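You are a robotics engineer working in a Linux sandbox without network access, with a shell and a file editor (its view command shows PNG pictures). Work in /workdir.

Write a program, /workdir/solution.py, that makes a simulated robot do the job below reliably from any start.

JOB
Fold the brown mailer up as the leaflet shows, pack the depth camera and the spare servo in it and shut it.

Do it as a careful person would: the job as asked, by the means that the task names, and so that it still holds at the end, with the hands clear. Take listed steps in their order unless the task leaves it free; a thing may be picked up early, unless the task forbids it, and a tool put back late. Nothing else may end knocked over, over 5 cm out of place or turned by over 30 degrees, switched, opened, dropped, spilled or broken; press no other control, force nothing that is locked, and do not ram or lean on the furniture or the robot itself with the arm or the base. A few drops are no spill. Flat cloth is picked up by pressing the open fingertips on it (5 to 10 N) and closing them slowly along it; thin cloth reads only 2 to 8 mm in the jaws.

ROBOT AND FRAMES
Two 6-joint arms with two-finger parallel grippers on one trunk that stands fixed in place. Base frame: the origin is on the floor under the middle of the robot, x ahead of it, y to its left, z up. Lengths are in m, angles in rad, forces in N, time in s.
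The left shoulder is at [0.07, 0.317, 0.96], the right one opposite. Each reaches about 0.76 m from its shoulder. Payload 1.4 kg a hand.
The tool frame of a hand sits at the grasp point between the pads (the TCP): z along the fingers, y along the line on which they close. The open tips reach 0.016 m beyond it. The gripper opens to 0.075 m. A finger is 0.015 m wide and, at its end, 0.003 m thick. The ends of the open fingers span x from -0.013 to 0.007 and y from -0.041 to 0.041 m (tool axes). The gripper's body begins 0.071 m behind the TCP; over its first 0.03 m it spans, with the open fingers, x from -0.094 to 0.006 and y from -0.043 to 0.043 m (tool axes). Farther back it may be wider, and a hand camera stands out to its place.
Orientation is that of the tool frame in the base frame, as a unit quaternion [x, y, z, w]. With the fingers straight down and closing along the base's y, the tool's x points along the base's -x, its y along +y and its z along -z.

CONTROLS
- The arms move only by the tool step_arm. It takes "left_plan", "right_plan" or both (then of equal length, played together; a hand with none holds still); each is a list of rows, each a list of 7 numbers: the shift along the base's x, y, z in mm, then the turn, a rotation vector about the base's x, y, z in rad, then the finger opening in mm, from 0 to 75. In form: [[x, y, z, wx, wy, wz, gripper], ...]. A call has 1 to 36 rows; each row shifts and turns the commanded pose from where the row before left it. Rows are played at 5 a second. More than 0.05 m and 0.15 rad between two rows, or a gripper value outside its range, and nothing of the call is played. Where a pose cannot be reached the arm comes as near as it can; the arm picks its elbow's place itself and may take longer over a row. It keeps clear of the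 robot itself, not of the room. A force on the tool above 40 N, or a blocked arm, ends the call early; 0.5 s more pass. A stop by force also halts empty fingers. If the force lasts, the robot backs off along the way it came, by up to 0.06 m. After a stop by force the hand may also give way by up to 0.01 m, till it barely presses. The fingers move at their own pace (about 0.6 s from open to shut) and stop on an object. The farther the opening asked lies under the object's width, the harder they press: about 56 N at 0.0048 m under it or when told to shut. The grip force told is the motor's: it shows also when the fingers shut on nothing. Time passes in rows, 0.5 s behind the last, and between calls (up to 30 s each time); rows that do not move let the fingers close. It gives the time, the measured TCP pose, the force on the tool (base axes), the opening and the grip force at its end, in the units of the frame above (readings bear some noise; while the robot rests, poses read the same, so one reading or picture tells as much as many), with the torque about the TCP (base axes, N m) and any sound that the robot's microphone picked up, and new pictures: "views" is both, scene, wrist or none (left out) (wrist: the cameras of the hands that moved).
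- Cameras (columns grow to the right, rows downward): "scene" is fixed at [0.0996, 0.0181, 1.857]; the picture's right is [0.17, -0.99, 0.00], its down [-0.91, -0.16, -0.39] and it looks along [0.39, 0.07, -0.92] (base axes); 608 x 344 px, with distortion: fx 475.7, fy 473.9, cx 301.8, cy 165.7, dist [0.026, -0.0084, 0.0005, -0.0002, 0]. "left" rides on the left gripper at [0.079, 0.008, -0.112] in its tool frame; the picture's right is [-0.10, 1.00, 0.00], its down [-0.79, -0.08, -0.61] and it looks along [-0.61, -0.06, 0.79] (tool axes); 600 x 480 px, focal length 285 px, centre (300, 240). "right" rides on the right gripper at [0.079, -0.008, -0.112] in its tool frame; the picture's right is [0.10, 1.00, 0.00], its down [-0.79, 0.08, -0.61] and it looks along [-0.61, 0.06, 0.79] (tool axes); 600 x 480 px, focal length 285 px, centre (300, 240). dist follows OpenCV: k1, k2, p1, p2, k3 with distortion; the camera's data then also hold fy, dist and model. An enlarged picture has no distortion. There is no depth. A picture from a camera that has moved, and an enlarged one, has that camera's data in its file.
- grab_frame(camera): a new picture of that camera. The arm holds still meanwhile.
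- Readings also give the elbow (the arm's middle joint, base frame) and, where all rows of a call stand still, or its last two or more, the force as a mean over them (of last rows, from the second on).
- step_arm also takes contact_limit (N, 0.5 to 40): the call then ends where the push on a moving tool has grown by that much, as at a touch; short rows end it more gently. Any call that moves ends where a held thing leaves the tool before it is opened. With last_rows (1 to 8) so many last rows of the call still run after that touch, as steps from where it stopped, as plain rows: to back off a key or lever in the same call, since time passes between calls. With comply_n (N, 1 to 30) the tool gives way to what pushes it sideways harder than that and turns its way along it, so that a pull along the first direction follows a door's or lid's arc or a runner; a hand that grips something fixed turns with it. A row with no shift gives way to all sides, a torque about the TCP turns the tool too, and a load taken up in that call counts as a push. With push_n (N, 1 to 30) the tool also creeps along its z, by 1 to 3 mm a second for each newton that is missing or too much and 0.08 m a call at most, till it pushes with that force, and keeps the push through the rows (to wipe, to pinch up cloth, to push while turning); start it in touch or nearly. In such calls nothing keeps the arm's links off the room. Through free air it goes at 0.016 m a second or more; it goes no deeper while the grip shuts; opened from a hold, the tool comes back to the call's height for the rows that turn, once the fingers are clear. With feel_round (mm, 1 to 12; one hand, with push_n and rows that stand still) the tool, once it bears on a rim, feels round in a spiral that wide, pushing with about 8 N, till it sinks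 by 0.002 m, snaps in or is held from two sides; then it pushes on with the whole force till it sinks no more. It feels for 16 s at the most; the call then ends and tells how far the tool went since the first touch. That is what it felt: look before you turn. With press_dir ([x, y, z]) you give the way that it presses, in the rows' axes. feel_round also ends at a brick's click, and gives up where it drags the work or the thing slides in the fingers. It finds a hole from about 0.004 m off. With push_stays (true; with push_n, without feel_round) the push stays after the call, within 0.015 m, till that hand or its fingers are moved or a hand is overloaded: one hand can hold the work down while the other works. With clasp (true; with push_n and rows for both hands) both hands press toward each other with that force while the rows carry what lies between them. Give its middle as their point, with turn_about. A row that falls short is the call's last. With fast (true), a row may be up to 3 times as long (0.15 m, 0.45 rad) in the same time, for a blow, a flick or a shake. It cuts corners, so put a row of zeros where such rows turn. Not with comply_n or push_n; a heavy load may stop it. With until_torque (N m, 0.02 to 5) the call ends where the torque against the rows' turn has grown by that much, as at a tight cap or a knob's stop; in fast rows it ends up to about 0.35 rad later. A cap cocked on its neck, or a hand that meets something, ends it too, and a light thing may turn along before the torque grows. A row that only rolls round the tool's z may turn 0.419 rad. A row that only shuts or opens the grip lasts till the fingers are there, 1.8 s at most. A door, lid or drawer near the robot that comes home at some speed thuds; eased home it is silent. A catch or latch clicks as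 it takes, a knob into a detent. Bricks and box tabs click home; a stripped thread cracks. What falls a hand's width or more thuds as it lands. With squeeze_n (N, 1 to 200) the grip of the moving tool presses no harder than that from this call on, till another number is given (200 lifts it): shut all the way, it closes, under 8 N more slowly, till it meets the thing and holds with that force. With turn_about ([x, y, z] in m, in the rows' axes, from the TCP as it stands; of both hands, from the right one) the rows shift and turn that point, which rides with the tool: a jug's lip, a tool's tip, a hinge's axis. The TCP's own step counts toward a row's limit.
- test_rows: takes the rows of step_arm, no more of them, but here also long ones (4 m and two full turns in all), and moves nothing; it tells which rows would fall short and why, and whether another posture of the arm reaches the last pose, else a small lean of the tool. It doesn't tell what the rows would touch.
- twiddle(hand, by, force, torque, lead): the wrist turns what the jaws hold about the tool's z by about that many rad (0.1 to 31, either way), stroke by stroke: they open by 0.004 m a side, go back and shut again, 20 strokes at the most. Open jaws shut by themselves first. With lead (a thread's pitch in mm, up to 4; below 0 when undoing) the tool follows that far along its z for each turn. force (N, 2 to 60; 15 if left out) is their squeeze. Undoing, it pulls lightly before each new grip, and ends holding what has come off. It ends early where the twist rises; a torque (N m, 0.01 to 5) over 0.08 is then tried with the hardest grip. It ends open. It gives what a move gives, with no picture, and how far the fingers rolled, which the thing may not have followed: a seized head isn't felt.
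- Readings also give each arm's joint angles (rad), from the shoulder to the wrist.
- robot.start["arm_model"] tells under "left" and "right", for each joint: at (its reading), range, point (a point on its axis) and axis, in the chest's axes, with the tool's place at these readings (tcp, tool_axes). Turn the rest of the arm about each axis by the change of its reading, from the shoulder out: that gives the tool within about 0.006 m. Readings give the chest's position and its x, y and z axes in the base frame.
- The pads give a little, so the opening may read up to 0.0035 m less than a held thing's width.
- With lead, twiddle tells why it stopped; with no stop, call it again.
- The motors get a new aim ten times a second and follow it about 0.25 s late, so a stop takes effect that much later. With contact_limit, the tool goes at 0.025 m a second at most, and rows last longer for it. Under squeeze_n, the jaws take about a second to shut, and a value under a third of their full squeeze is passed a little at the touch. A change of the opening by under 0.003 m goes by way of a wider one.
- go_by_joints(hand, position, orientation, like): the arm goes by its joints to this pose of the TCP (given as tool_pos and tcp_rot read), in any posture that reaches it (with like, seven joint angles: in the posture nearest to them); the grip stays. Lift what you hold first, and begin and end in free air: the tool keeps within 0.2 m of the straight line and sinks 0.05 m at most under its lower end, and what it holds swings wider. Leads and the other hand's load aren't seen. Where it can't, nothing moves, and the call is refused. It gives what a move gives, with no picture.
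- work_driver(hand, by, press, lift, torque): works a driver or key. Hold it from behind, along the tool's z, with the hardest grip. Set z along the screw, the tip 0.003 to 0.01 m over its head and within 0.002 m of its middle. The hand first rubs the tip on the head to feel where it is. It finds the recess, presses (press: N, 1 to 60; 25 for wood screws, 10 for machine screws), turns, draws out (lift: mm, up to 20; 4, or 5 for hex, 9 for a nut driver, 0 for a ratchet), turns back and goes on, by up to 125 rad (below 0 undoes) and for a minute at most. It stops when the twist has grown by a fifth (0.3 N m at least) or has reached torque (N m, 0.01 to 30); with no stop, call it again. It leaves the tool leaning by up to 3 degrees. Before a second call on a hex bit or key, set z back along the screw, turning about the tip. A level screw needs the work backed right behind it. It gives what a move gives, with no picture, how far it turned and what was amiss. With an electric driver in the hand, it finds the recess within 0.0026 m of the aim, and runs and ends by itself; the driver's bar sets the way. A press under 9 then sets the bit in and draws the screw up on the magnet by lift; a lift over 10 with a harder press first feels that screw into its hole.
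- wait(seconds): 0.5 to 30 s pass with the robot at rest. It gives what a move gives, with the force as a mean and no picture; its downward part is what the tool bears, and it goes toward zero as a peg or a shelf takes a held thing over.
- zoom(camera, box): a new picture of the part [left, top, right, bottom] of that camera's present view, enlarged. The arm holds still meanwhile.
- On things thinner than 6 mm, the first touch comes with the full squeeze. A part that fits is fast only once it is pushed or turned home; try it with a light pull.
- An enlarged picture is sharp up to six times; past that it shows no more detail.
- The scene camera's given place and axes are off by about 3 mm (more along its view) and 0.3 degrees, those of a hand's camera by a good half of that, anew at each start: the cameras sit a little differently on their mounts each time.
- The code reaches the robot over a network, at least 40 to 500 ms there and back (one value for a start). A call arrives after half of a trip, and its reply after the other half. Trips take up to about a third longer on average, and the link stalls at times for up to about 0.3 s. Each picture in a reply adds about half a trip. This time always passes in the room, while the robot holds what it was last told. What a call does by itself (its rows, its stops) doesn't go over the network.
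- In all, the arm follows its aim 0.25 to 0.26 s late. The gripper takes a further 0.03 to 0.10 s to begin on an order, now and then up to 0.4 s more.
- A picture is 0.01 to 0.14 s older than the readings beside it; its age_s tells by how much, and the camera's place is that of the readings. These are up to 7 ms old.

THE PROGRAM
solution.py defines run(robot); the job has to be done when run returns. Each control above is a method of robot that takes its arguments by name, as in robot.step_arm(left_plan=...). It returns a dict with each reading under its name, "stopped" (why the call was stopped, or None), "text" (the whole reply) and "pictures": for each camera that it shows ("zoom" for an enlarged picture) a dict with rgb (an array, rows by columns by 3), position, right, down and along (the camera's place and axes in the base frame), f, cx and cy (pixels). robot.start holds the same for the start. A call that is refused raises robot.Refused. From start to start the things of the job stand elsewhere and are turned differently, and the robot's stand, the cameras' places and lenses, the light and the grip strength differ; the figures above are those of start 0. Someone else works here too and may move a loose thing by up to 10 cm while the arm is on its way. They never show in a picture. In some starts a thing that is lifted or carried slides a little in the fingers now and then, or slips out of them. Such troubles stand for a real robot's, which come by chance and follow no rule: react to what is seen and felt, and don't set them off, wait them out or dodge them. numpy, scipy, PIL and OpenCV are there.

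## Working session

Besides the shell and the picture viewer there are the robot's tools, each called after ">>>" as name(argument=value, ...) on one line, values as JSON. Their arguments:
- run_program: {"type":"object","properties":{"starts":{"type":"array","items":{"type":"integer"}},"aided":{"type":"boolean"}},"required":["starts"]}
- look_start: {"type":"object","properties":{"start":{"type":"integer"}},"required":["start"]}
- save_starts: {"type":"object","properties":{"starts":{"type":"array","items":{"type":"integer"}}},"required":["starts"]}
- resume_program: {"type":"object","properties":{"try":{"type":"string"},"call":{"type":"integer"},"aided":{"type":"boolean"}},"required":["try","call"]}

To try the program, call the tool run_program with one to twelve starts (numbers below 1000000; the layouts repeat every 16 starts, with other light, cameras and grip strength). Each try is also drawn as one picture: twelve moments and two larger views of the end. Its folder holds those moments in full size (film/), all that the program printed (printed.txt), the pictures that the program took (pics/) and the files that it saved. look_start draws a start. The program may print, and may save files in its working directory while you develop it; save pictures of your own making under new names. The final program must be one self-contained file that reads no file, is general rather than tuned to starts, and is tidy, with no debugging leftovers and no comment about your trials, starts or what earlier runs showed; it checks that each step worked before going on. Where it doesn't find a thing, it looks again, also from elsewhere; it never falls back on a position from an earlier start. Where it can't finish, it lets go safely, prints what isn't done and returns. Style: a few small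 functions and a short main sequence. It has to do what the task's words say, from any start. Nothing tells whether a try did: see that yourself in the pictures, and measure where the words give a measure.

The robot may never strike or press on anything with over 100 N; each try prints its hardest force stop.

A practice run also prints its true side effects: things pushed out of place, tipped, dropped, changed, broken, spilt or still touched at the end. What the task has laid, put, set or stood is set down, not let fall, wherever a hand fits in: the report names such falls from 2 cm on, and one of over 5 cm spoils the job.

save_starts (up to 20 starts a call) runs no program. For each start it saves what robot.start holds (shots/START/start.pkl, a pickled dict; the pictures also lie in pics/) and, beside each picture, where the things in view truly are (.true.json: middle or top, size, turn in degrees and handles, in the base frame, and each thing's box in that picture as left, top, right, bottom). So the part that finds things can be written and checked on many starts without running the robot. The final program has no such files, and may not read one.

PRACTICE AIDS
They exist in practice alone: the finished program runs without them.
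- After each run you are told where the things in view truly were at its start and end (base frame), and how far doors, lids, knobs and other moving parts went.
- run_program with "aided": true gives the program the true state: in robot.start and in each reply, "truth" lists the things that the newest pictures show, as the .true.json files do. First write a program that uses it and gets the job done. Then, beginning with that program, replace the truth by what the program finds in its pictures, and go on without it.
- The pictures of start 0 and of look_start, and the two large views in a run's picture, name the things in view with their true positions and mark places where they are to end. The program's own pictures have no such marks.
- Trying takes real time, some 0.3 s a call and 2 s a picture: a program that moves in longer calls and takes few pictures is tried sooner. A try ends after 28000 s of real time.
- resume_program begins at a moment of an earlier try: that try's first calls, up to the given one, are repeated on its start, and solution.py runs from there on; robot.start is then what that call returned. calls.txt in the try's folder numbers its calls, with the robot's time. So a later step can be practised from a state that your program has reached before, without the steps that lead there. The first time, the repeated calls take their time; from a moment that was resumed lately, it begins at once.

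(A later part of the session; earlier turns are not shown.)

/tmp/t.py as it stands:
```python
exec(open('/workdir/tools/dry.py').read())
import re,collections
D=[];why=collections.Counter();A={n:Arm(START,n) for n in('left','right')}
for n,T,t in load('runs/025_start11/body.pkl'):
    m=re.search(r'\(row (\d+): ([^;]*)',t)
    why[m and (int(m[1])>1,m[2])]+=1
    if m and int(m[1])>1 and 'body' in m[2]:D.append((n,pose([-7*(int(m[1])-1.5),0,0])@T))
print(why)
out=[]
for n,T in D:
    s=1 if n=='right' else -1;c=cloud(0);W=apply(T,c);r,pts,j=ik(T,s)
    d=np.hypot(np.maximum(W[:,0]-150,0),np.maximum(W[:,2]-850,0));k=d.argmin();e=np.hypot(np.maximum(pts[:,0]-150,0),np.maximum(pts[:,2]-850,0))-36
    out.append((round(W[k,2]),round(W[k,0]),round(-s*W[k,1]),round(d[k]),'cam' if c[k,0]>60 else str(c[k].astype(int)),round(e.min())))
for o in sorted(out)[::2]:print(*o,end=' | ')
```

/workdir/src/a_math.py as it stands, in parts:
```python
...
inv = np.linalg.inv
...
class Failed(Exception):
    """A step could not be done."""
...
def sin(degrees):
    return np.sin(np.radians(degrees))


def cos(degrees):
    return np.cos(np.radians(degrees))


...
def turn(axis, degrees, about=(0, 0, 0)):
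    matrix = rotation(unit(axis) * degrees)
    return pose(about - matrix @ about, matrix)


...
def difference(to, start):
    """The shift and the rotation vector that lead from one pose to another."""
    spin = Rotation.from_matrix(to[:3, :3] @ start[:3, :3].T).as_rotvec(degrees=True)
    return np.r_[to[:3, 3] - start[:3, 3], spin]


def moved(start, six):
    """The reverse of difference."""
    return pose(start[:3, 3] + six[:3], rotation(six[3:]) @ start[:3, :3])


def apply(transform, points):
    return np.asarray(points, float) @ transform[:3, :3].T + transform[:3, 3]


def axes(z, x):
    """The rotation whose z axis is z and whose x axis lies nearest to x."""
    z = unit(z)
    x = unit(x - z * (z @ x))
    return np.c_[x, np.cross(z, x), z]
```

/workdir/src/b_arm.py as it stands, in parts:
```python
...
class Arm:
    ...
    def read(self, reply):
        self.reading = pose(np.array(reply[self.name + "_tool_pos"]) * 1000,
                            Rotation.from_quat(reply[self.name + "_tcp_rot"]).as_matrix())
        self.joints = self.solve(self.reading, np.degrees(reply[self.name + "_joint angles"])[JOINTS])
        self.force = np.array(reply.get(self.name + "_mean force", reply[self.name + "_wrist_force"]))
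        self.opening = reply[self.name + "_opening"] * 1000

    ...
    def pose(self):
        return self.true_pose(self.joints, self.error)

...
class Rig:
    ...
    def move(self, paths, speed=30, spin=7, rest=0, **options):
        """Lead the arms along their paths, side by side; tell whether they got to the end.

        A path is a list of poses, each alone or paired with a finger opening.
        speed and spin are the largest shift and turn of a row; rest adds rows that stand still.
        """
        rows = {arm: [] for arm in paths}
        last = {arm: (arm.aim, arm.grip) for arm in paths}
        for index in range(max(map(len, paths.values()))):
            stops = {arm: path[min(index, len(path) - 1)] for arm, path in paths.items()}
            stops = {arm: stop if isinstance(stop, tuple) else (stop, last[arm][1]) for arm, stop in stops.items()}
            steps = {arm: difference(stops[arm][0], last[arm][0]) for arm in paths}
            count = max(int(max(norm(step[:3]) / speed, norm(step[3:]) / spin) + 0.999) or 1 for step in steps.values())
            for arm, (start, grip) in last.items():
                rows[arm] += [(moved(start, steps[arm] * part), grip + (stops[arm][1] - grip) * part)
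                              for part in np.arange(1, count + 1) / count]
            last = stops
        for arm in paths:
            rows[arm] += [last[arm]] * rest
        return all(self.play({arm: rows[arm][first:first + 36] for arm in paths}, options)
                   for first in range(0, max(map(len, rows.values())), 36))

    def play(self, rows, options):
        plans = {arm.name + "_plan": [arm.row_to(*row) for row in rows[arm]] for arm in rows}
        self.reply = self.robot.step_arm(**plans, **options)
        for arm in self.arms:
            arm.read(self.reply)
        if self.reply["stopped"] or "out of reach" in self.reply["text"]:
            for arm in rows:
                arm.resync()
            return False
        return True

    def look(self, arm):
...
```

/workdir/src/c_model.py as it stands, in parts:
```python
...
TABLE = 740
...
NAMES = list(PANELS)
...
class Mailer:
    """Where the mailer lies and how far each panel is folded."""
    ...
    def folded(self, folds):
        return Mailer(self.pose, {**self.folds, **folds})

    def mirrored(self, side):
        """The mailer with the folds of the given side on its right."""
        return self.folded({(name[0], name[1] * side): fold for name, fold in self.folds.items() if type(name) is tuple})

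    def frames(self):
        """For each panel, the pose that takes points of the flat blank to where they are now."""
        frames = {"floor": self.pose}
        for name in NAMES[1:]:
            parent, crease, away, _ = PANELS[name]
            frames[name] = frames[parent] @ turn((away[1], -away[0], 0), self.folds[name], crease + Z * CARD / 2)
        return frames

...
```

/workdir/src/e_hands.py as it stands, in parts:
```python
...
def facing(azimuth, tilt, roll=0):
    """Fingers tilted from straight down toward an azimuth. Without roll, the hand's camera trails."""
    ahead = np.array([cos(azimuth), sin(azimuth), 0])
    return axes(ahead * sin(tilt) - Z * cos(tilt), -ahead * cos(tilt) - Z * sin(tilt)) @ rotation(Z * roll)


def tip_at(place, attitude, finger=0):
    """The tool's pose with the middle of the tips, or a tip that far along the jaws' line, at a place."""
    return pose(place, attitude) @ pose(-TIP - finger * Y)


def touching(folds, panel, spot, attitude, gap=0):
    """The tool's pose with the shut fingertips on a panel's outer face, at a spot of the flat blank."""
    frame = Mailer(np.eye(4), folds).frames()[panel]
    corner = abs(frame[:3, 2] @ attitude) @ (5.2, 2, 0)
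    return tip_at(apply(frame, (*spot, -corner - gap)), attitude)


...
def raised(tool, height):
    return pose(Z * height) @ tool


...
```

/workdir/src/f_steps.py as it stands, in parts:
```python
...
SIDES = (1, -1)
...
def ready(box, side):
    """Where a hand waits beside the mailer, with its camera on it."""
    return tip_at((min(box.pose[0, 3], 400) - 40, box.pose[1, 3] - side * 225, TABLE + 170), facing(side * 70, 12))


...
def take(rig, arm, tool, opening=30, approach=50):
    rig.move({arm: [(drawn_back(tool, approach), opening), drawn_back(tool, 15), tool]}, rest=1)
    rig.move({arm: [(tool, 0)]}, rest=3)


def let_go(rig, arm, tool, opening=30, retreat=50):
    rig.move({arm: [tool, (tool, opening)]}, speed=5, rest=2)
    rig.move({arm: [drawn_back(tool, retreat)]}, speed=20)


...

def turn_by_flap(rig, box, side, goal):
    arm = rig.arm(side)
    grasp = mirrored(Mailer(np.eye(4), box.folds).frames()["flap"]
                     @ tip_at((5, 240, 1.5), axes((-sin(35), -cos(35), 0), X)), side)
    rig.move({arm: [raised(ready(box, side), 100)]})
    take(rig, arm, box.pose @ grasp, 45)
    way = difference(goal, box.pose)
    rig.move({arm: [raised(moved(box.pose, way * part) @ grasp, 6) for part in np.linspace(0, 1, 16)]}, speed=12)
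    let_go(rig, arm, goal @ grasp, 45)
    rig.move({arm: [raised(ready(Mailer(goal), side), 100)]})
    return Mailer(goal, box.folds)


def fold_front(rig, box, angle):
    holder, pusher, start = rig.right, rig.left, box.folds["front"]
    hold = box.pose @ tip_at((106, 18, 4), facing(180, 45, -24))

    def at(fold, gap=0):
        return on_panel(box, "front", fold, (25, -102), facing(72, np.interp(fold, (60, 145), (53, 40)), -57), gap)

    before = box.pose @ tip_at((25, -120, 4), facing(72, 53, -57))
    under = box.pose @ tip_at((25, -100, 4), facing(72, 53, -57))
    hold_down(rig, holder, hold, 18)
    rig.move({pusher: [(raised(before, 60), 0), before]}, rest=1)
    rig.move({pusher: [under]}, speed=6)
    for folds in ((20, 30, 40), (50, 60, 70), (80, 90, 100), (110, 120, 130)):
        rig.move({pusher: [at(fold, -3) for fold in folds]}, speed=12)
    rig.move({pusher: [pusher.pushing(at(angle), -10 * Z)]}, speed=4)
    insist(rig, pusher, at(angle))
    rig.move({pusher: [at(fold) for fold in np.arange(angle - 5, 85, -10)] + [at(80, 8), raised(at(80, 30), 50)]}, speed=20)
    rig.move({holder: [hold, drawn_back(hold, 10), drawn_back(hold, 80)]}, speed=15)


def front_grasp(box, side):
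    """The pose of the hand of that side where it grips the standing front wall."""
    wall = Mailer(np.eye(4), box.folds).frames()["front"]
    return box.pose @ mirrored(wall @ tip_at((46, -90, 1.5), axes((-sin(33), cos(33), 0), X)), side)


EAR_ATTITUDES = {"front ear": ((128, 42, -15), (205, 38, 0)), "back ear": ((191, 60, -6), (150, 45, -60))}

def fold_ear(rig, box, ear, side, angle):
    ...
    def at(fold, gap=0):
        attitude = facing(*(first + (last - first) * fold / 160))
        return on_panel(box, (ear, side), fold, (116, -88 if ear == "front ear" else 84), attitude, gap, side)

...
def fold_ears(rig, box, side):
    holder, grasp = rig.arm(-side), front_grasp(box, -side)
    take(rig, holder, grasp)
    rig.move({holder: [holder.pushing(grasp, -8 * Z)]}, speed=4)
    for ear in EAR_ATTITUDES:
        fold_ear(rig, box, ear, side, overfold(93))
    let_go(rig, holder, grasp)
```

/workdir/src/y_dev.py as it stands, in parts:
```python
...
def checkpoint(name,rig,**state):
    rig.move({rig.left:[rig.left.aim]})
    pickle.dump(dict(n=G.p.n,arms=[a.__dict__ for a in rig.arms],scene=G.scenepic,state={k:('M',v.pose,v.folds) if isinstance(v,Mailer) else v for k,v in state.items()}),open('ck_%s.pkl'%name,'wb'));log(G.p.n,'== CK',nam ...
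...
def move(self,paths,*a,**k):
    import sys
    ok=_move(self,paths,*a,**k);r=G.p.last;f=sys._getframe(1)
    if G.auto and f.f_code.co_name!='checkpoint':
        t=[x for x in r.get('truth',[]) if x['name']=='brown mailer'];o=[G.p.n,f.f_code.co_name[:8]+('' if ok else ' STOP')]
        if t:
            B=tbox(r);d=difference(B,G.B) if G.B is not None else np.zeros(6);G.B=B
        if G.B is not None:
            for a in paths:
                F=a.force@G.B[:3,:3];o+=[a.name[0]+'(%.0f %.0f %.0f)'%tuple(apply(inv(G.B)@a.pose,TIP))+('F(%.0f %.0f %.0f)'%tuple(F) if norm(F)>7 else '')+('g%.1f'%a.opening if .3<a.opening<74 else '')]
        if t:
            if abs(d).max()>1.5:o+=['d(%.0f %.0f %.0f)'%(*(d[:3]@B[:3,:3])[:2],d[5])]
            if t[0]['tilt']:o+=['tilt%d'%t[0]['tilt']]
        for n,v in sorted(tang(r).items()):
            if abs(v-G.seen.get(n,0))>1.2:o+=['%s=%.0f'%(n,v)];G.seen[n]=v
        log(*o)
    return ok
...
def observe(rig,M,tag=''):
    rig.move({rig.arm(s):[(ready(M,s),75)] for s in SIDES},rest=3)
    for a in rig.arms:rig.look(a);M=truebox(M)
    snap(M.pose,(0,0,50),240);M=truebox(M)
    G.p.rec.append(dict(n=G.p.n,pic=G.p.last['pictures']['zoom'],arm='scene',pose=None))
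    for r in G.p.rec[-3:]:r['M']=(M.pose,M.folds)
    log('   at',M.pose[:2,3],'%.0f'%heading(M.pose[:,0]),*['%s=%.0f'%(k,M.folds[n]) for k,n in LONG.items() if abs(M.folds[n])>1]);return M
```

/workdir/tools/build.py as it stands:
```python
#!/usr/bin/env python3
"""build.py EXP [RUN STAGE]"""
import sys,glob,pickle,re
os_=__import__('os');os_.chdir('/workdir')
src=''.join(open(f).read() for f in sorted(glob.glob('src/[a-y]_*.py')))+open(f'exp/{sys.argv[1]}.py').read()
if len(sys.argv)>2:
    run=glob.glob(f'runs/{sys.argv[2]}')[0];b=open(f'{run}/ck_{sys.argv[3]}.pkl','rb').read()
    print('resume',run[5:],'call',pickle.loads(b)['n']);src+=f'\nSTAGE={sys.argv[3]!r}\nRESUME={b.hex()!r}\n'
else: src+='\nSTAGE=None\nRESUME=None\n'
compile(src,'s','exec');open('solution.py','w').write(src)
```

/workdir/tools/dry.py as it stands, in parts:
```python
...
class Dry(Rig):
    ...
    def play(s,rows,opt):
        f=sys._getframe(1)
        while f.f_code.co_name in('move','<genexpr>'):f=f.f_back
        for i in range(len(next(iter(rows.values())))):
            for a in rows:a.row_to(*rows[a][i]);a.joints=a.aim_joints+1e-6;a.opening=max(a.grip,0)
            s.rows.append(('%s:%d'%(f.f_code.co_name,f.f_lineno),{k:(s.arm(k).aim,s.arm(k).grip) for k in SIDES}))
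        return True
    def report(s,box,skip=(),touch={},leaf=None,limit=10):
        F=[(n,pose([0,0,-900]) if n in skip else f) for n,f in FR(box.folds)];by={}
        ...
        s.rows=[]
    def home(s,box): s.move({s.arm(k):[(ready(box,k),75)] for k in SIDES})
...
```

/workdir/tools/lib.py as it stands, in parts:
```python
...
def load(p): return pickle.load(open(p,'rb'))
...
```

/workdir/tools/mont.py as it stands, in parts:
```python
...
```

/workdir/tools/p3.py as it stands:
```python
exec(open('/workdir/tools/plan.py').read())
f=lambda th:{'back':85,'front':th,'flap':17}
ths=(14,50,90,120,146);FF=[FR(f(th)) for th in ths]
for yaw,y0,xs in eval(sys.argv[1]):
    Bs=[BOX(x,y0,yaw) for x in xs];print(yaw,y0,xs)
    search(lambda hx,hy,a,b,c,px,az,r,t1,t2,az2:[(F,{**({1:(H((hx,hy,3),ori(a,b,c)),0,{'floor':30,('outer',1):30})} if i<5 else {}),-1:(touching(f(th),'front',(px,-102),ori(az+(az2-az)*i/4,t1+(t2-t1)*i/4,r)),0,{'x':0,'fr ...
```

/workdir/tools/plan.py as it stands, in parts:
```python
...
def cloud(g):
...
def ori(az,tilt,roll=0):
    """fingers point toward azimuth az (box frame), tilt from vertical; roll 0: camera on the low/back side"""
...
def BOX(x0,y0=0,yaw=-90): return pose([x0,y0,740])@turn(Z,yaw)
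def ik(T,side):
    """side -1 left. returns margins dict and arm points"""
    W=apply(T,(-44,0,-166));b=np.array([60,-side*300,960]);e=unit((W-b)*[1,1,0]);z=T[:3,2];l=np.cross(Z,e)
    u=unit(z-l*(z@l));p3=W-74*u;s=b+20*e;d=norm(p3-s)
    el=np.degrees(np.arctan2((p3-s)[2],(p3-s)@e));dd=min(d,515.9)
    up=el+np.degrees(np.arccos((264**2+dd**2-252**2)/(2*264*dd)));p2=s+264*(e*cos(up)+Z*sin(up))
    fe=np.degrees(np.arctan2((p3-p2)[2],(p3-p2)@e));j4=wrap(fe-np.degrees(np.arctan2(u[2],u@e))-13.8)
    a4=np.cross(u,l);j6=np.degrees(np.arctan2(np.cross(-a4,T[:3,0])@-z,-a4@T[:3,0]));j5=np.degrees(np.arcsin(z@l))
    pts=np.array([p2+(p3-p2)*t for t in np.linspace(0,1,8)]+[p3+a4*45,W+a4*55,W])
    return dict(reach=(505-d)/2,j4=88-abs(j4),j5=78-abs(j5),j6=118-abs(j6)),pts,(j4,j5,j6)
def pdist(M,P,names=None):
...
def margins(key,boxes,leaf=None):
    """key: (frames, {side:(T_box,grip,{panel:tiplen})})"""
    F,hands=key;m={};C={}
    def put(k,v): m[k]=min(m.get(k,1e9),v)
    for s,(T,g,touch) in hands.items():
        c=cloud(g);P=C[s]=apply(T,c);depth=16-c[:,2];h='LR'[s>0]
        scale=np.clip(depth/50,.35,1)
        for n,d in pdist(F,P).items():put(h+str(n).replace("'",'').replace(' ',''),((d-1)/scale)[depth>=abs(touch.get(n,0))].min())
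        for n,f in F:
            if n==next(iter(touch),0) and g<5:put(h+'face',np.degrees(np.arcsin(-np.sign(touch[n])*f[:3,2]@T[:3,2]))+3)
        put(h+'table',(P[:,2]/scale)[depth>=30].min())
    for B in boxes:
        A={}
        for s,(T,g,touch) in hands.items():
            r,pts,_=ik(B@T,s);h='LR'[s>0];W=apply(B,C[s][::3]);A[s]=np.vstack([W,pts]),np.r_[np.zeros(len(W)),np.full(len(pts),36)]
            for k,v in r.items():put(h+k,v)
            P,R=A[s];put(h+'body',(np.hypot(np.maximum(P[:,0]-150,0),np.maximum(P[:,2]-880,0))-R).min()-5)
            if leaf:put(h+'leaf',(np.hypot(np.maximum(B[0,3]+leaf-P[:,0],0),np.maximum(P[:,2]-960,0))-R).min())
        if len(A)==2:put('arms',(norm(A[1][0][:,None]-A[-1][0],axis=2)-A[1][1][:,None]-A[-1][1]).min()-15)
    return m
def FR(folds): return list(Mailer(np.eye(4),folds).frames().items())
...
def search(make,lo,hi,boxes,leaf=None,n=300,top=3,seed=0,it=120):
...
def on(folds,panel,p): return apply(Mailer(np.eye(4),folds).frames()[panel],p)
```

```bash
cd /workdir && python3 tools/mont.py v/a.png 2 0.8 runs/024_start11/film/0[3468]*.png; cat >> /tmp/t.py <<'E'
print()
def dist(W): return np.hypot(np.maximum(W[...,0]-150,0),np.maximum(W[...,2]-850,0))+np.minimum(np.maximum(W[...,0]-150,W[...,2]-850),0)
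G_=np.stack(np.meshgrid(np.arange(-150,180,6),np.arange(-150,150,6),np.arange(-220,0,6)),-1).reshape(-1,3)
for nm in('left','right'):
    dd=np.array([dist(apply(T,G_)) for n,T in D if n==nm]);base=np.array([dist(apply(T,cloud(0))).min() for n,T in D if n==nm])
    ok=dd.min(0)>-5;sc=((dd<8)&(base[:,None]>12)).sum(0)*ok;print(nm,(base>12).sum(),[(G_[k].tolist(),sc[k]) for k in np.argsort(-sc)[:5]])
for n,T in D:
    if dist(apply(T,cloud(0))).min()>15:c=apply(T,(85,0,-120));print('(%d %d %d)'%(c[0],c[1]*(1 if n=='left' else -1),c[2]),end='')
E
python3 /tmp/t.py | tail -3
```

```text
left 55 [([18, -66, -4], np.int64(9)), ([18, -66, -10], np.int64(8)), ([24, -72, -46], np.int64(8)), ([6, -72, -4], np.int64(8)), ([12, -78, -34], np.int64(8))]
right 39 [([18, 60, -4], np.int64(6)), ([18, -78, -28], np.int64(6)), ([24, -66, -10], np.int64(6)), ([18, -66, -10], np.int64(6)), ([18, -66, -4], np.int64(6))]
(141 306 951)(68 316 1044)(94 -29 942)(134 271 950)(165 268 922)(96 175 955)(98 -66 952)(116 250 982)(129 316 992)(246 162 886)(192 139 900)(48 391 914)(122 316 1016)(46 188 960)(95 389 977)(145 295 957)(115 96 912)(170 192 935)(182 414 905)(186 299 968)(176 258 965)(148 436 937)(132 322 966)(237 426 885)(100 45 908)(145 66 913)(130 286 976)(264 102 864)(125 325 929)(131 247 895)(164 261 901)(111 192 912)(129 277 988)(80 -19 990)(97 166 935)(105 353 951)(122 235 950)(221 332 962)(213 390 969)(131 344 1062)(47 102 904)(131 413 914)(132 289 924)(195 164 1044)(129 296 921)(101 224 892)(226 94 956)(83 357 913)(116 392 978)(102 102 985)(81 315 1058)(186 151 999)(194 262 899)(68 173 931)(115 345 885)(140 275 940)(161 316 1070)(197 369 997)(99 153 909)(133 303 990)(87 154 1043)(109 344 890)(127 324 923)(139 185 939)(121 333 942)(206 205 929)(135 450 998)(222 102 867)(73 -2 971)(150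 192 956)(296 109 890)(134 245 949)(177 306 887)(111 353 903)(97 371 1000)(134 321 968)(40 196 923)(174 351 953)(91 -15 957)(143 430 933)(71 173 1011)(107 263 1019)(107 -31 903)(130 403 1041)(123 244 938)(118 165 918)(86 285 1063)(186 182 954)
```

View /workdir/v/a.png

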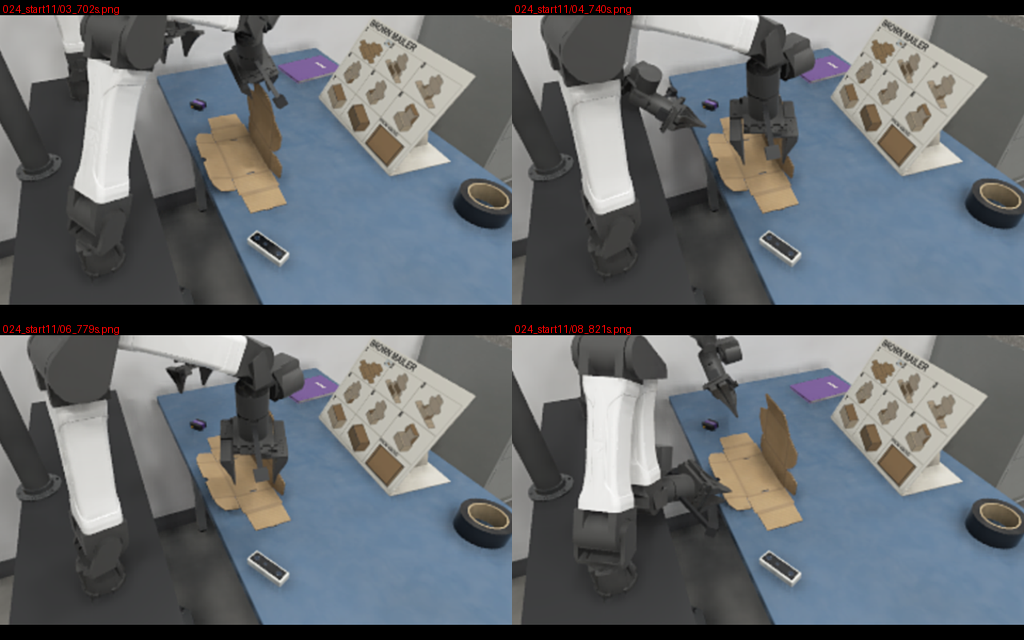

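```bash
cd /workdir && python3 - <<'E'
s=open('/workdir/tools/plan.py').read()
s=s.replace("put(h+'body',(np.hypot(np.maximum(P[:,0]-150,0),np.maximum(P[:,2]-880,0))-R).min()-5)",
"cam=np.r_[cloud(g)[::3,0]>20,np.zeros(len(pts),bool)];put(h+'body',(np.hypot(np.maximum(P[:,0]-150,0),np.maximum(P[:,2]-855,0))+np.minimum(np.maximum(P[:,0]-150,P[:,2]-855),0)-R-np.where(cam,14,30)).min());put(h+'base',np.hypot(W[:,0]-60,W[:,1]+s*300).min()-125)")
s=s.replace("dict(reach=(505-d)/2,","dict(reach=(505-d)/2,near=d-115,")
open('/workdir/tools/plan.py','w').write(s)
s=open('/workdir/tools/p3.py').read()
s=s.replace("ths=(14,","ths=(6,").replace("(70,5,160,30,-30,18,55,-90,45,25,60),(108,25,190,50,20,55,100,-50,57,50,110)","(106,18,180,45,-24,15,65,-100,50,30,60),(106,18,180,45,-24,55,105,-50,57,50,110)").replace("it=200","it=120")
open('/workdir/tools/p3.py','w').write(s)
E
(python3 tools/p3.py "[(-90,0,(425,)),(-105,0,(425,)),(-105,-30,(425,))]" & python3 tools/p3.py "[(-120,0,(410,)),(-120,-30,(410,)),(-135,0,(410,))]" > /tmp/o2; wait; cat /tmp/o2)
cat > /tmp/t.py <<'E'
import json
for s in range(16):
    T=json.load(open(f'/workdir/shots/{s}/pics/000_scene.true.json'));T=T if isinstance(T,list) else T.get('things',T)
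    print(s,[t['name'] for t in T if 'mailer' not in t['name']])
    break
E
ls shots/5 shots/5/pics; python3 /tmp/t.py; cat tools/top.py
```

```text
-90 0 (425,)
[106.  18. 180.  45. -24.  45.  78. -57.  50.  48.  83.] Lbody@0=-5 Lface@1=12 R(frontear,1)@4=13 R(wing,1)@0=17 Rtable@0=20 Ltable@0=21
[106.  18. 180.  45. -24.  51.  65. -81.  50.  39.  66.] Lbody@0=2 Lface@1=7 Lfront@1=12 R(frontear,1)@4=13 Lj6@0=14 R(wing,1)@0=17
-105 0 (425,)
[106.  18. 180.  45. -24.  15.  65. -94.  50.  45.  75.] Lbody@0=6 Lface@1=9 Lfront@1=13 R(frontear,1)@4=13 Ltable@0=16 R(wing,1)@0=17
[106.  18. 180.  45. -24.  15.  65. -93.  50.  35.  78.] Lbody@0=6 Lface@1=7 R(frontear,1)@4=13 Lfront@1=14 Lj6@4=15 Ltable@0=17
-105 -30 (425,)
[106.  18. 180.  45. -24.  15.  65. -95.  50.  46.  72.] Lbody@0=7 Lface@1=9 Lfront@1=12 R(frontear,1)@4=13 Ltable@0=14 R(wing,1)@0=17
[106.  18. 180.  45. -24.  30.  65. -97.  50.  39.  72.] Lbody@0=4 Lface@1=8 Ltable@0=12 R(frontear,1)@4=13 Lfront@1=13 Lj6@4=14
-120 0 (410,)
[106.  18. 180.  45. -24.  15.  65. -99.  50.  43.  73.] Lbody@0=6 Lface@1=9 Ltable@0=9 Lfront@1=13 R(frontear,1)@4=13 R(wing,1)@0=17
[ 106.   18.  180.   45.  -24.   15.   65. -100.   50.   49.   73.] Lbody@0=6 Ltable@0=8 Lface@1=10 Lfront@1=12 R(frontear,1)@4=13 R(wing,1)@0=17
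-120 -30 (410,)
[106.  18. 180.  45. -24.  15.  65. -99.  50.  43.  73.] Lbody@0=6 Lface@1=9 Ltable@0=9 Lfront@1=13 R(frontear,1)@4=13 R(wing,1)@0=17
[ 106.   18.  180.   45.  -24.   15.   65. -100.   50.   49.   73.] Lbody@0=6 Ltable@0=8 Lface@1=10 Lfront@1=12 R(frontear,1)@4=13 R(wing,1)@0=17
-135 0 (410,)
[106.  18. 180.  45. -24.  15.  73. -56.  53.  50. 106.] R(frontear,1)@4=13 Lface@1=15 R(wing,1)@0=17 Ltable@0=17 Rtable@0=20 Lbody@1=22
[106.  18. 180.  45. -24.  15.  73. -56.  53.  50. 101.] R(frontear,1)@4=13 Lface@1=14 R(wing,1)@0=17 Ltable@0=18 Rtable@0=20 R(backear,1)@0=22
shots/5:
pics
start.pkl

shots/5/pics:
000_left.json
000_left.png
000_left.true.json
000_right.json
000_right.png
000_right.true.json
000_scene.json
000_scene.png
000_scene.true.json
0 ['depth camera', 'spare servo']
import sys,pickle,numpy as np,cv2
def top(s):
    d=pickle.load(open(f'shots/{s}/start.pkl','rb'));c=d['pictures']['scene']
    S=0.36
    xs=np.arange(1000,0,-1/S);ys=np.arange(650,-650,-1/S);Y,X=np.meshgrid(ys,xs)
    D=np.stack([X,Y,X*0+741],-1)-c['position']*1000;z=D@c['along'];u=D@c['right']/z;v=D@c['down']/z
    k=c.get('dist',[0]*5);r2=u*u+v*v;g=1+k[0]*r2+k[1]*r2*r2
    im=cv2.remap(c['rgb'],(u*g*c['f']+c['cx']).astype('f4'),(v*g*c.get('fy',c['f'])+c['cy']).astype('f4'),cv2.INTER_LINEAR)
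    px=lambda x,y:(int((650-y)*S),int((1000-x)*S))
    for x in range(100,1000,100):cv2.line(im,px(x,30),px(x,-30),(255,255,0));cv2.putText(im,str(x),px(x,640),0,0.35,(255,255,0));cv2.line(im,px(x,650),px(x,500),(255,255,0))
    for y in(300,-300):cv2.circle(im,px(60,y),int(490*S),(255,0,0))
    cv2.putText(im,str(s),(200,350),0,0.6,(0,255,0));print(s,c['rgb'].shape,c['f'],k,c.get('model'),[(d['pictures'][h]['f'],d['pictures'][h].get('dist')) for h in('left','right')])
    return im
I=[top(s) for s in sys.argv[1:]]
cv2.imwrite('v/a.png',np.vstack([np.hstack(I[i:i+4]) for i in range(0,len(I),4)])[:,:,::-1])
```

```bash
cd /workdir && sed -i 's/15,65,-100,50,30,60),(106,18,180,45,-24,55,105,-50,57,50,110)/15,45,30,50,30,45),(106,18,180,45,-24,65,105,105,57,50,110)/' tools/p3.py
(python3 tools/p3.py "[(-90,0,(425,)),(-90,0,(400,))]" & python3 tools/p3.py "[(-105,0,(410,)),(-120,0,(400,))]" > /tmp/o2; wait; cat /tmp/o2); python3 tools/top.py 5 12 1 3 6 10 2 0 >/dev/null
```

```text
-90 0 (425,)
[106.  18. 180.  45. -24.  15.  45.  33.  50.  50.  78.] Lface@1=6 Ltable@0=8 Lbody@0=9 R(frontear,1)@4=13 arms@4=13 R(wing,1)@0=17
[106.  18. 180.  45. -24.  22.  48.  30.  50.  50.  63.] Lface@1=6 Ltable@0=7 Lbody@0=9 R(frontear,1)@4=13 R(wing,1)@0=17 Rtable@0=20
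-90 0 (400,)
[106.  18. 180.  45. -24.  43.  45.  30.  50.  34.  97.] Lbody@0=-11 arms@4=-10 Lface@1=4 Ltable@0=7 R(frontear,1)@4=13 R(wing,1)@0=17
[106.  18. 180.  45. -24.  24.  45.  30.  50.  50.  58.] Lbody@0=-11 Lface@1=4 Ltable@0=7 R(frontear,1)@4=13 R(wing,1)@0=17 Rtable@0=20
-105 0 (410,)
[106.  18. 180.  45. -24.  15.  47.  37.  50.  50.  74.] Lface@1=6 Ltable@0=10 Lbody@0=12 R(frontear,1)@4=13 arms@4=14 R(wing,1)@0=17
[106.  18. 180.  45. -24.  15.  45.  39.  50.  50.  72.] Lface@1=6 Ltable@0=12 Lbody@0=12 R(frontear,1)@4=13 arms@4=14 R(wing,1)@0=17
-120 0 (400,)
[106.  18. 180.  45. -24.  15.  55.  43.  51.  50.  69.] Lface@1=8 R(frontear,1)@4=13 Ltable@0=13 Lbody@0=14 R(wing,1)@0=17 arms@4=17
[106.  18. 180.  45. -24.  15.  56.  43.  50.  50.  69.] Lface@1=8 R(frontear,1)@4=13 Ltable@0=13 Lbody@0=14 arms@4=17 R(wing,1)@0=17
```

View /workdir/v/a.png

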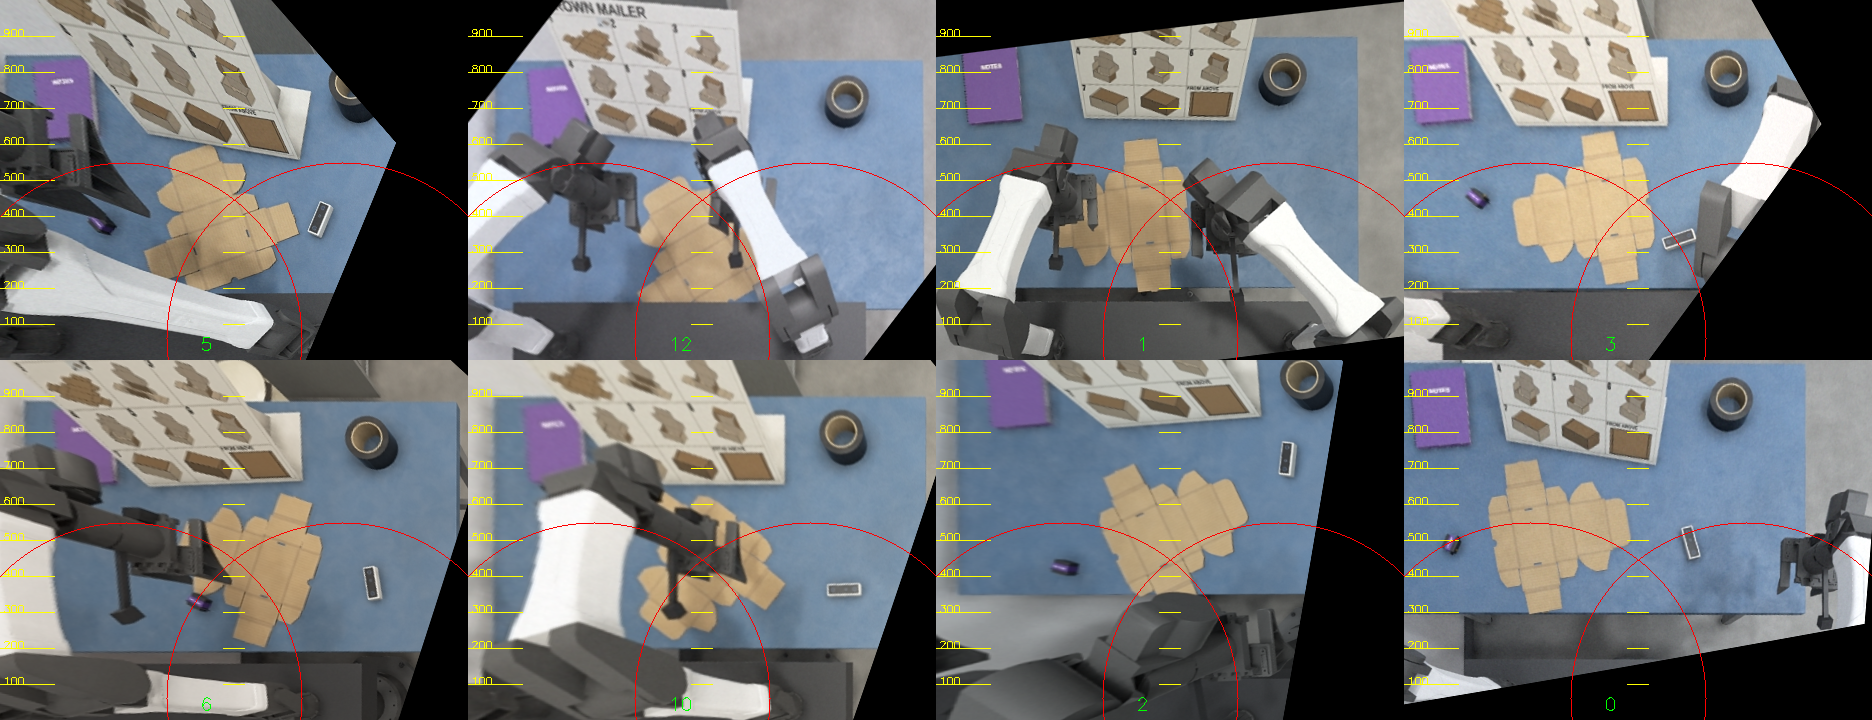

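```bash
cd /workdir && cat > tools/p4.py <<'E'
exec(open('/workdir/tools/plan.py').read())
ear='back ear'
f=lambda th:{'back':86,'front':85,'flap':17,(ear,1):th,('front ear',1):92}
ths=(-10,20,50,90,125,160);FF=[FR(f(th)) for th in ths]
def mk(yy,xx,a,t,r,a2,t2,r2):
    return [(F,{1:(touching(f(th),(ear,1),(xx,yy),ori(*(np.array([a,t,r])+np.array([a2-a,t2-t,r2-r])*th/160)),4*(th<0)),0,{(ear,1):-35})}) for F,th in zip(FF,ths)]
for yaw in eval(sys.argv[1]):
    print(yaw);search(mk,(70,116,180,35,-60,120,25,-90),(90,120,215,65,60,175,60,30),[BOX(x,0,yaw) for x in(385,410)],180,n=250,it=200,top=2)
E
(python3 tools/p4.py "-90,-105" & python3 tools/p4.py "-120,-135" > /tmp/o2; wait; cat /tmp/o2)
```

```text
-90
[ 86. 118. 189.  56. -18. 153.  39. -76.] Rface@0=2 Rj6@0=6 Rleaf@0=7 R(wing,1)@0=7 Rlid@5=16 R(frontear,1)@4=17
[ 86. 118. 190.  48. -21. 150.  33. -81.] R(wing,1)@0=2 Rface@0=2 Rj6@0=6 Rleaf@0=10 Rlid@5=15 R(frontear,1)@4=19
-105
[ 90. 118. 197.  59. -15. 140.  41. -55.] Rface@0=11 R(wing,1)@0=12 Rtable@0=13 Rj6@0=14 Rj5@0=18 R(frontear,1)@5=18
[ 85. 118. 200.  58.  11. 158.  52. -47.] R(wing,1)@5=6 Rface@0=12 Rtable@0=12 R(frontear,1)@5=16 R(backear,1)@5=18 Rback@5=19
-120
[ 90. 120. 203.  60. -33. 160.  47. -71.] R(wing,1)@0=14 Rface@0=14 Rj6@0=15 Rtable@0=17 Rlid@5=17 R(frontear,1)@5=18
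[ 89. 119. 209.  57. -18. 149.  42. -74.] R(wing,1)@0=13 R(frontear,1)@5=17 Rfront@5=17 Rtable@0=18 Rj6@0=19 Rlid@5=19
-135
[ 90. 120. 209.  54. -45. 140.  38. -72.] R(wing,1)@0=17 Rlid@5=19 R(frontear,1)@4=19 Rnear@2=19 Rface@0=19 Rj6@0=20
[ 90. 116. 207.  54. -47. 139.  43. -51.] R(wing,1)@0=15 R(frontear,1)@5=16 Rface@0=18 Rlid@5=20 Rj6@0=21 Rnear@2=21
```

```bash
cd /workdir && python3 - <<'E'
s=open('/workdir/src/b_arm.py').read()
s=s.replace('''side by side; tell whether they got to the end.''','''side by side.''')
s=s.replace('''        return all(self.play({arm: rows[arm][first:first + 36] for arm in paths}, options)
                   for first in range(0, max(map(len, rows.values())), 36))
''','''        for first in range(0, max(map(len, rows.values())), 36):
            self.play({arm: rows[arm][first:first + 36] for arm in paths}, options)
''')
s=s.replace('''            return False
        return True
''','''            raise Failed(self.reply["stopped"] or "a pose is out of reach")
''')
open('/workdir/src/b_arm.py','w').write(s)
s=open('/workdir/src/y_dev.py').read()
s=s.replace("('' if ok else ' STOP')","''").replace("[-900:]","[-450:]")
open('/workdir/src/y_dev.py','w').write(s)
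s=open('/workdir/src/f_steps.py').read()
s=s.replace("facing(72, ","facing(76, ").replace("((191, 60, -6), (150, 45, -60))","((206, 57, -33), (150, 43, -72))").replace("(116, -88 if ear == \"front ear\" else 84)","(118, -89 if ear == \"front ear\" else 89)")
open('/workdir/src/f_steps.py','w').write(s)
E
cat > tools/d1.py <<'E'
exec(open('/workdir/tools/dry.py').read())
for x0 in 400,440:
    print('=====',x0);b=Mailer(BOX(380,85,180),{'back':85,'front':15,'flap':17});r=Dry(b)
    b2=turn_by_flap(r,b,1,BOX(x0,0,-132));r.home(b2);r.report(b,skip=NAMES);b=b2
    print('front');fold_front(r,b,145);r.home(b);r.report(b,skip=['front',('front ear',1),('front ear',-1)],touch={('outer',1):40},leaf=170)
    b=b.folded({'front':85,**{(n,s):-8 for n in EAR_ATTITUDES for s in SIDES}});print('ears');fold_ears(r,b,1);r.home(b);r.report(b,skip=[('front ear',1),('back ear',1)],touch={'front':60},leaf=170)
    for s in SIDES:print('turn',s);b2=turn_by_flap(r,b,s,BOX(x0,0,-60));r.home(b2);r.report(b,skip=NAMES)
E
python3 tools/d1.py
```

```text
===== 400
   turn_by_flap:50 4 Rj4@3=9
   turn_by_flap:55 6 Rj4@5=7
front
   fold_front:69 15 Lbody@12=-18
   fold_front:70 4 Lbody@0=-14
   fold_front:72 12 Lbody@0=-3
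ears
   take:30 14 Lj6@9=4
   take:31 4 Lj6@1=9
   fold_ears:106 1 Lj6@0=9
   fold_ear:96 27 Rbody@12=-56 Rbase@14=1 Lj6@0=9 R(wing,1)@25=10
   fold_ear:98 30 Rbody@0=-53 arms@14=6 Lj6@0=9 R(wing,1)@15=10
   insist:43 40 arms@0=6 Lj6@0=9
   fold_ear:100 22 Rnear@21=-7 Rbody@7=-6 Rbase@21=-2 Lj6@0=9
   let_go:35 4 Rnear@0=-7 Rbase@0=-2 Lj6@2=9
   let_go:36 3 Rnear@0=-7 Rbase@0=-2 Lj6@2=4
   home:21 10 Rbase@0=9
turn 1
   turn_by_flap:50 4 Rj4@3=7
   let_go:36 3 Rreach@2=5 Rj4@2=9
   turn_by_flap:55 9 Rj4@8=7
turn -1
   turn_by_flap:50 4 Lj4@3=7
   take:30 14 Lj4@9=-13 Lreach@9=-9
   take:31 4 Lreach@1=1 Lj4@1=5
   turn_by_flap:53 16 Lreach@0=-1 Lj4@0=3
   turn_by_flap:55 7 Lj4@6=7
===== 440
   turn_by_flap:50 4 Rj4@3=9
   turn_by_flap:55 7 Rj4@6=7
front
ears
   take:30 14 Lj6@9=2
   take:31 4 Lj6@1=6
   fold_ears:106 1 Lj6@0=6
   fold_ear:96 27 Rbody@11=-36 Lj6@0=6 R(wing,1)@25=10
   fold_ear:98 30 Rbody@0=-18 Lj6@0=6 arms@14=6 R(wing,1)@15=10
   insist:43 40 Lj6@0=6 arms@0=6
   fold_ear:100 22 Lj6@0=6
   let_go:35 4 Lj6@2=6
   let_go:36 3 Lj6@2=2
   home:21 10 Lj6@0=9
turn 1
   turn_by_flap:50 4 Rj4@3=7
   turn_by_flap:53 16 Rreach@15=-6 Rj4@15=-0
   let_go:35 5 Rreach@0=-5 Rj4@0=3
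   let_go:36 3 Rreach@2=-11 Rj4@2=-6
   turn_by_flap:55 9 Rreach@0=-2 Rj4@0=1
turn -1
   turn_by_flap:50 4 Lj4@3=7
   take:30 14 Lreach@9=-25 Lj4@9=-13 Lj6@9=10
   take:31 4 Lreach@1=-16 Lj4@1=-7
   turn_by_flap:53 16 Lreach@0=-17 Lj4@0=-7
   turn_by_flap:55 7 Lj4@6=7
```

```bash
cd /workdir && cat > tools/p4.py <<'E'
exec(open('/workdir/tools/plan.py').read())
ear,y=(('front ear',-1),('back ear',1))[int(sys.argv[1])]
f=lambda th:{'back':86,'front':85,'flap':17,('front ear',1):92,(ear,1):th}
ths=(-10,20,50,90,125,160);FF=[FR(f(th)) for th in ths]
G=(front_grasp(Mailer(np.eye(4),f(0)),-1),3,{'x':0,'front':70})
def mk(yy,xx,a,t,r,a2,t2,r2):
    return [(F,{-1:G,1:(touching(f(th),(ear,1),(xx,y*yy),ori(*(np.array([a,t,r])+np.array([a2-a,t2-t,r2-r])*th/160)),4*(th<0)),0,{(ear,1):-35})}) for F,th in zip(FF,ths)]
lo,hi=((80,116,60,10,-100,150,10,-60),(92,120,170,60,100,240,60,100)) if y<0 else ((70,116,180,35,-60,120,25,-90),(90,120,215,65,60,175,60,30))
search(mk,lo,hi,[BOX(x,0,-116) for x in(410,430)],145,n=400,it=250,top=3)
E
(python3 tools/p4.py 0 & python3 tools/p4.py 1 > /tmp/o2; wait; cat /tmp/o2)
```

```text
[ 92. 117. 121.  31. -69. 204.  45. -20.] L(frontear,-1)@0=15 Rface@0=22 Rfront@5=24 R(frontear,1)@5=24 Rbody@0=25 R(wing,1)@5=27
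[ 92. 117.  63.  21. -16. 205.  42. -14.] L(frontear,-1)@0=15 Rface@0=16 Rbody@1=18 arms@5=20 R(frontear,1)@5=24 Rfront@5=25
[ 86. 116. 106.  31. -94. 204.  47.  -6.] L(frontear,-1)@0=15 R(frontear,1)@5=20 R(wing,1)@5=20 Rfront@5=21 arms@5=24 Rbody@0=25
[ 89. 120. 205.  57. -19. 160.  40. -80.] R(wing,1)@0=13 L(frontear,-1)@0=15 Rface@0=16 Rtable@0=17 Rlid@5=18 Rfront@5=18
[ 90. 118. 205.  58. -19. 157.  41. -81.] R(wing,1)@0=13 L(frontear,-1)@0=15 Rface@0=16 Rtable@0=16 Rfront@5=17 R(frontear,1)@5=18
[ 88. 120. 205.  57. -17. 158.  52. -59.] R(wing,1)@5=12 L(frontear,-1)@0=15 R(frontear,1)@5=15 Rface@0=16 Rfront@5=16 Rtable@0=18
```

```bash
cd /workdir && python3 - <<'E'
s=open('/workdir/src/f_steps.py').read()
s=s.replace("(25, -102), facing(76, np.interp(fold, (60, 145), (53, 40)), -57)","(18, -102), facing(np.interp(fold, (20, 145), (54, 68)), 51, 43)").replace("(25, -120, 4), facing(76, 53, -57)","(18, -120, 4), facing(54, 51, 43)").replace("(25, -100, 4), facing(76, 53, -57)","(18, -104, 4), facing(54, 51, 43)")
s=s.replace("((206, 57, -33), (150, 43, -72))","((205, 57, -19), (158, 41, -80))").replace("((128, 42, -15), (205, 38, 0))","((121, 31, -69), (204, 45, -20))").replace("(118, -89 if","(118, -91 if")
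s=s.replace('''    let_go(rig, holder, grasp)
''','''    return carry(rig, holder, box, grasp, station(-side))
''')
a=s.index("def turn_by_flap");b=s.index("def fold_front")
s=s[:a]+'''def station(side):
    """Where the mailer stands while that side of it is worked on."""
    return pose((420, 0, TABLE)) @ turn(Z, -90 - 26 * side)


def carry(rig, arm, box, tool, goal):
    """Slide the gripped mailer to the goal and let go of it."""
    way, grasp = difference(goal, box.pose), inv(box.pose) @ tool
    rig.move({arm: [raised(moved(box.pose, way * part) @ grasp, 5) for part in np.linspace(0, 1, 16)]}, speed=12)
    let_go(rig, arm, goal @ grasp)
    return Mailer(goal, box.folds)


def turn_by_flap(rig, box, side, goal):
    arm = rig.arm(side)
    grasp = box.pose @ mirrored(Mailer(np.eye(4), box.folds).frames()["flap"]
                                @ tip_at((5, 240, 1.5), axes((-sin(35), -cos(35), 0), X)), side)
    rig.move({arm: [raised(ready(box, side), 90)]})
    take(rig, arm, grasp, 45)
    box = carry(rig, arm, box, grasp, goal)
    rig.move({arm: [raised(ready(box, side), 90)]})
    return box


'''+s[b:]
open('/workdir/src/f_steps.py','w').write(s)
E
cat > tools/d1.py <<'E'
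exec(open('/workdir/tools/dry.py').read())
b=Mailer(BOX(380,85,180),{'back':85,'front':15,'flap':17});r=Dry(b)
b2=turn_by_flap(r,b,1,station(1));r.home(b2);r.report(b,skip=NAMES);b=b2
print('front');fold_front(r,b,145);r.home(b);r.report(b,skip=['front',('front ear',1),('front ear',-1)],touch={('outer',1):40},leaf=145)
b=b.folded({'front':85,**{(n,s):-8 for n in EAR_ATTITUDES for s in SIDES}});print('ears');fold_ears(r,b,1);r.home(b);r.report(b,skip=[('front ear',1),('back ear',1)],touch={'front':60},leaf=145)
E
python3 tools/d1.py
cat > exp/e8.py <<'E'
def experiment(rig,stage,M=None):
    L,R=rig.arms
    if stage=='A':
        M=turn_by_flap(rig,M,1,station(1));M=observe(rig,M);checkpoint('S',rig,M=M);stage='S'
    if stage=='S':
        fold_front(rig,M,145);M=observe(rig,M);checkpoint('f',rig,M=M);stage='f'
    for s in SIDES:M=observe(rig,fold_ears(rig,M,s));checkpoint('ears%d'%s,rig,M=M)
E
python3 tools/build.py e8 024_start11 A
```

```text
   turn_by_flap:66 7 Rj4@6=10
front
ears
   fold_ear:107 21 Rj6@16=2
   fold_ear:109 30 R(wing,1)@15=4
resume 024_start11 call 172
```

>>> resume_program(try="024_start11", call=172, aided=true)

```text
start 11: the program ran to its end; ended at 764 s after 32 calls; force stops 0; side effects: none; picture: runs/026_start11/film.png
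truly, at the start (base frame, m): brown mailer middle [0.416, -0.017, 0.741], turned -96.0 degrees; depth camera middle [0.358, -0.314, 0.749], turned -64.0 degrees; brown mailer inside top [0.42, -0.017, 0.743], turned -96.0 degrees; spare servo middle [0.383, 0.296, 0.75], turned 124.0 degrees; brown mailer left front ear middle [0.347, 0.094, 0.741], turned to -0.0 degrees (shut 90.0, open 0.0); brown mailer left outer wall middle [0.429, 0.097, 0.741], turned to -0.0 degrees (shut 90.0, open 0.0); brown mailer front wall middle [0.335, -0.008, 0.741], turned to 0.0 degrees (shut 90.0, open 0.0); brown mailer left wall top middle [0.432, 0.13, 0.741], turned to -0.0 degrees (shut 90.0, open 0.0); brown mailer left inner wall middle [0.436, 0.163, 0.741], turned to -0.0 degrees (shut 90.0, open 0.0); brown mailer right front ear middle [0.325, -0.11, 0.741], turned to -0.0 degrees (shut 90.0, open 0.0); brown mailer left back ear middle [0.508, 0.076, 0.741], turned to 0.0 degrees (shut 90.0, open 0.0); brown mailer right outer wall middle [0.404, -0.13, 0.741], turned to -0.0 degrees (shut 90.0, open 0.0); brown mailer right wall top middle [0.4, -0.164, 0.741], turned to -0.0 degrees (shut 90.0, open 0.0); brown mailer back wall middle [0.498, -0.026, 0.741], turned to -0.0 degrees (shut 90.0, open 0.0); brown mailer right inner wall middle [0.397, -0.196, 0.741], turned to -0.0 degrees (shut 90.0, open 0.0); brown mailer right back ear middle [0.485, -0.127, 0.741], turned to 0.0 degrees (shut 90.0, open 0.0)
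truly, at the end (base frame, m): brown mailer middle [0.465, -0.056, 0.741], turned -140.0 degrees; depth camera middle [0.358, -0.314, 0.749], turned -64.0 degrees; brown mailer inside top [0.468, -0.059, 0.743], turned -140.0 degrees; spare servo middle [0.383, 0.296, 0.75], turned 124.0 degrees; brown mailer left front ear middle [0.494, 0.069, 0.753], turned to 0.0 degrees (shut 90.0, open 0.0); brown mailer right lid wing middle [0.434, -0.167, 0.852], turned to 0.3 degrees (shut 90.0, open 0.0); brown mailer front wall middle [0.415, 0.005, 0.753], turned to 22.4 degrees (shut 90.0, open 0.0); brown mailer left outer wall middle [0.553, 0.016, 0.742], turned to 0.1 degrees (shut 90.0, open 0.0); brown mailer left wall top middle [0.579, 0.038, 0.742], turned to -0.0 degrees (shut 90.0, open 0.0); brown mailer right back ear middle [0.426, -0.168, 0.77], turned to -14.0 degrees (shut 90.0, open 0.0); brown mailer tuck flap middle [0.507, -0.107, 0.927], turned to 18.8 degrees (shut 90.0, open 0.0); brown mailer left inner wall middle [0.604, 0.059, 0.742], turned to -0.1 degrees (shut 90.0, open 0.0); brown mailer right inner wall middle [0.326, -0.172, 0.742], turned to -0.1 degrees (shut 90.0, open 0.0); brown mailer right wall top middle [0.351, -0.151, 0.742], turned to 0.6 degrees (shut 90.0, open 0.0); brown mailer lid middle [0.507, -0.107, 0.852], turned to 0.4 degrees (shut 90.0, open 0.0); brown mailer right front ear middle [0.336, -0.062, 0.753], turned to 1.4 degrees (shut 90.0, open 0.0)
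truly, parts that move: brown mailer left front ear turns from 90 (shut) to 0 (open) degrees: -0 at the start, -0 to -0 on the way, 0 at the end; brown mailer left outer wall turns from 90 (shut) to 0 (open) degrees: -0 at the start, -0 to 0.8 on the way, 0.1 at the end; brown mailer front wall turns from 90 (shut) to 0 (open) degrees: 0 at the start, 0 to 50.8 on the way, 22.4 at the end; brown mailer left wall top turns from 90 (shut) to 0 (open) degrees: -0 at the start, -0 to -0 on the way, -0 at the end; brown mailer left inner wall turns from 90 (shut) to 0 (open) degrees: -0 at the start, -0.1 to -0 on the way, -0.1 at the end; brown mailer right front ear turns from 90 (shut) to 0 (open) degrees: -0 at the start, -0.5 to 1.4 on the way, 1.4 at the end; brown mailer left back ear turns from 90 (shut) to 0 (open) degrees: 0 at the start, -14 to 0 on the way, -14 at the end; brown mailer right outer wall turns from 90 (shut) to 0 (open) degrees: -0 at the start, -0 to 3 on the way, 0 at the end
EXC
```

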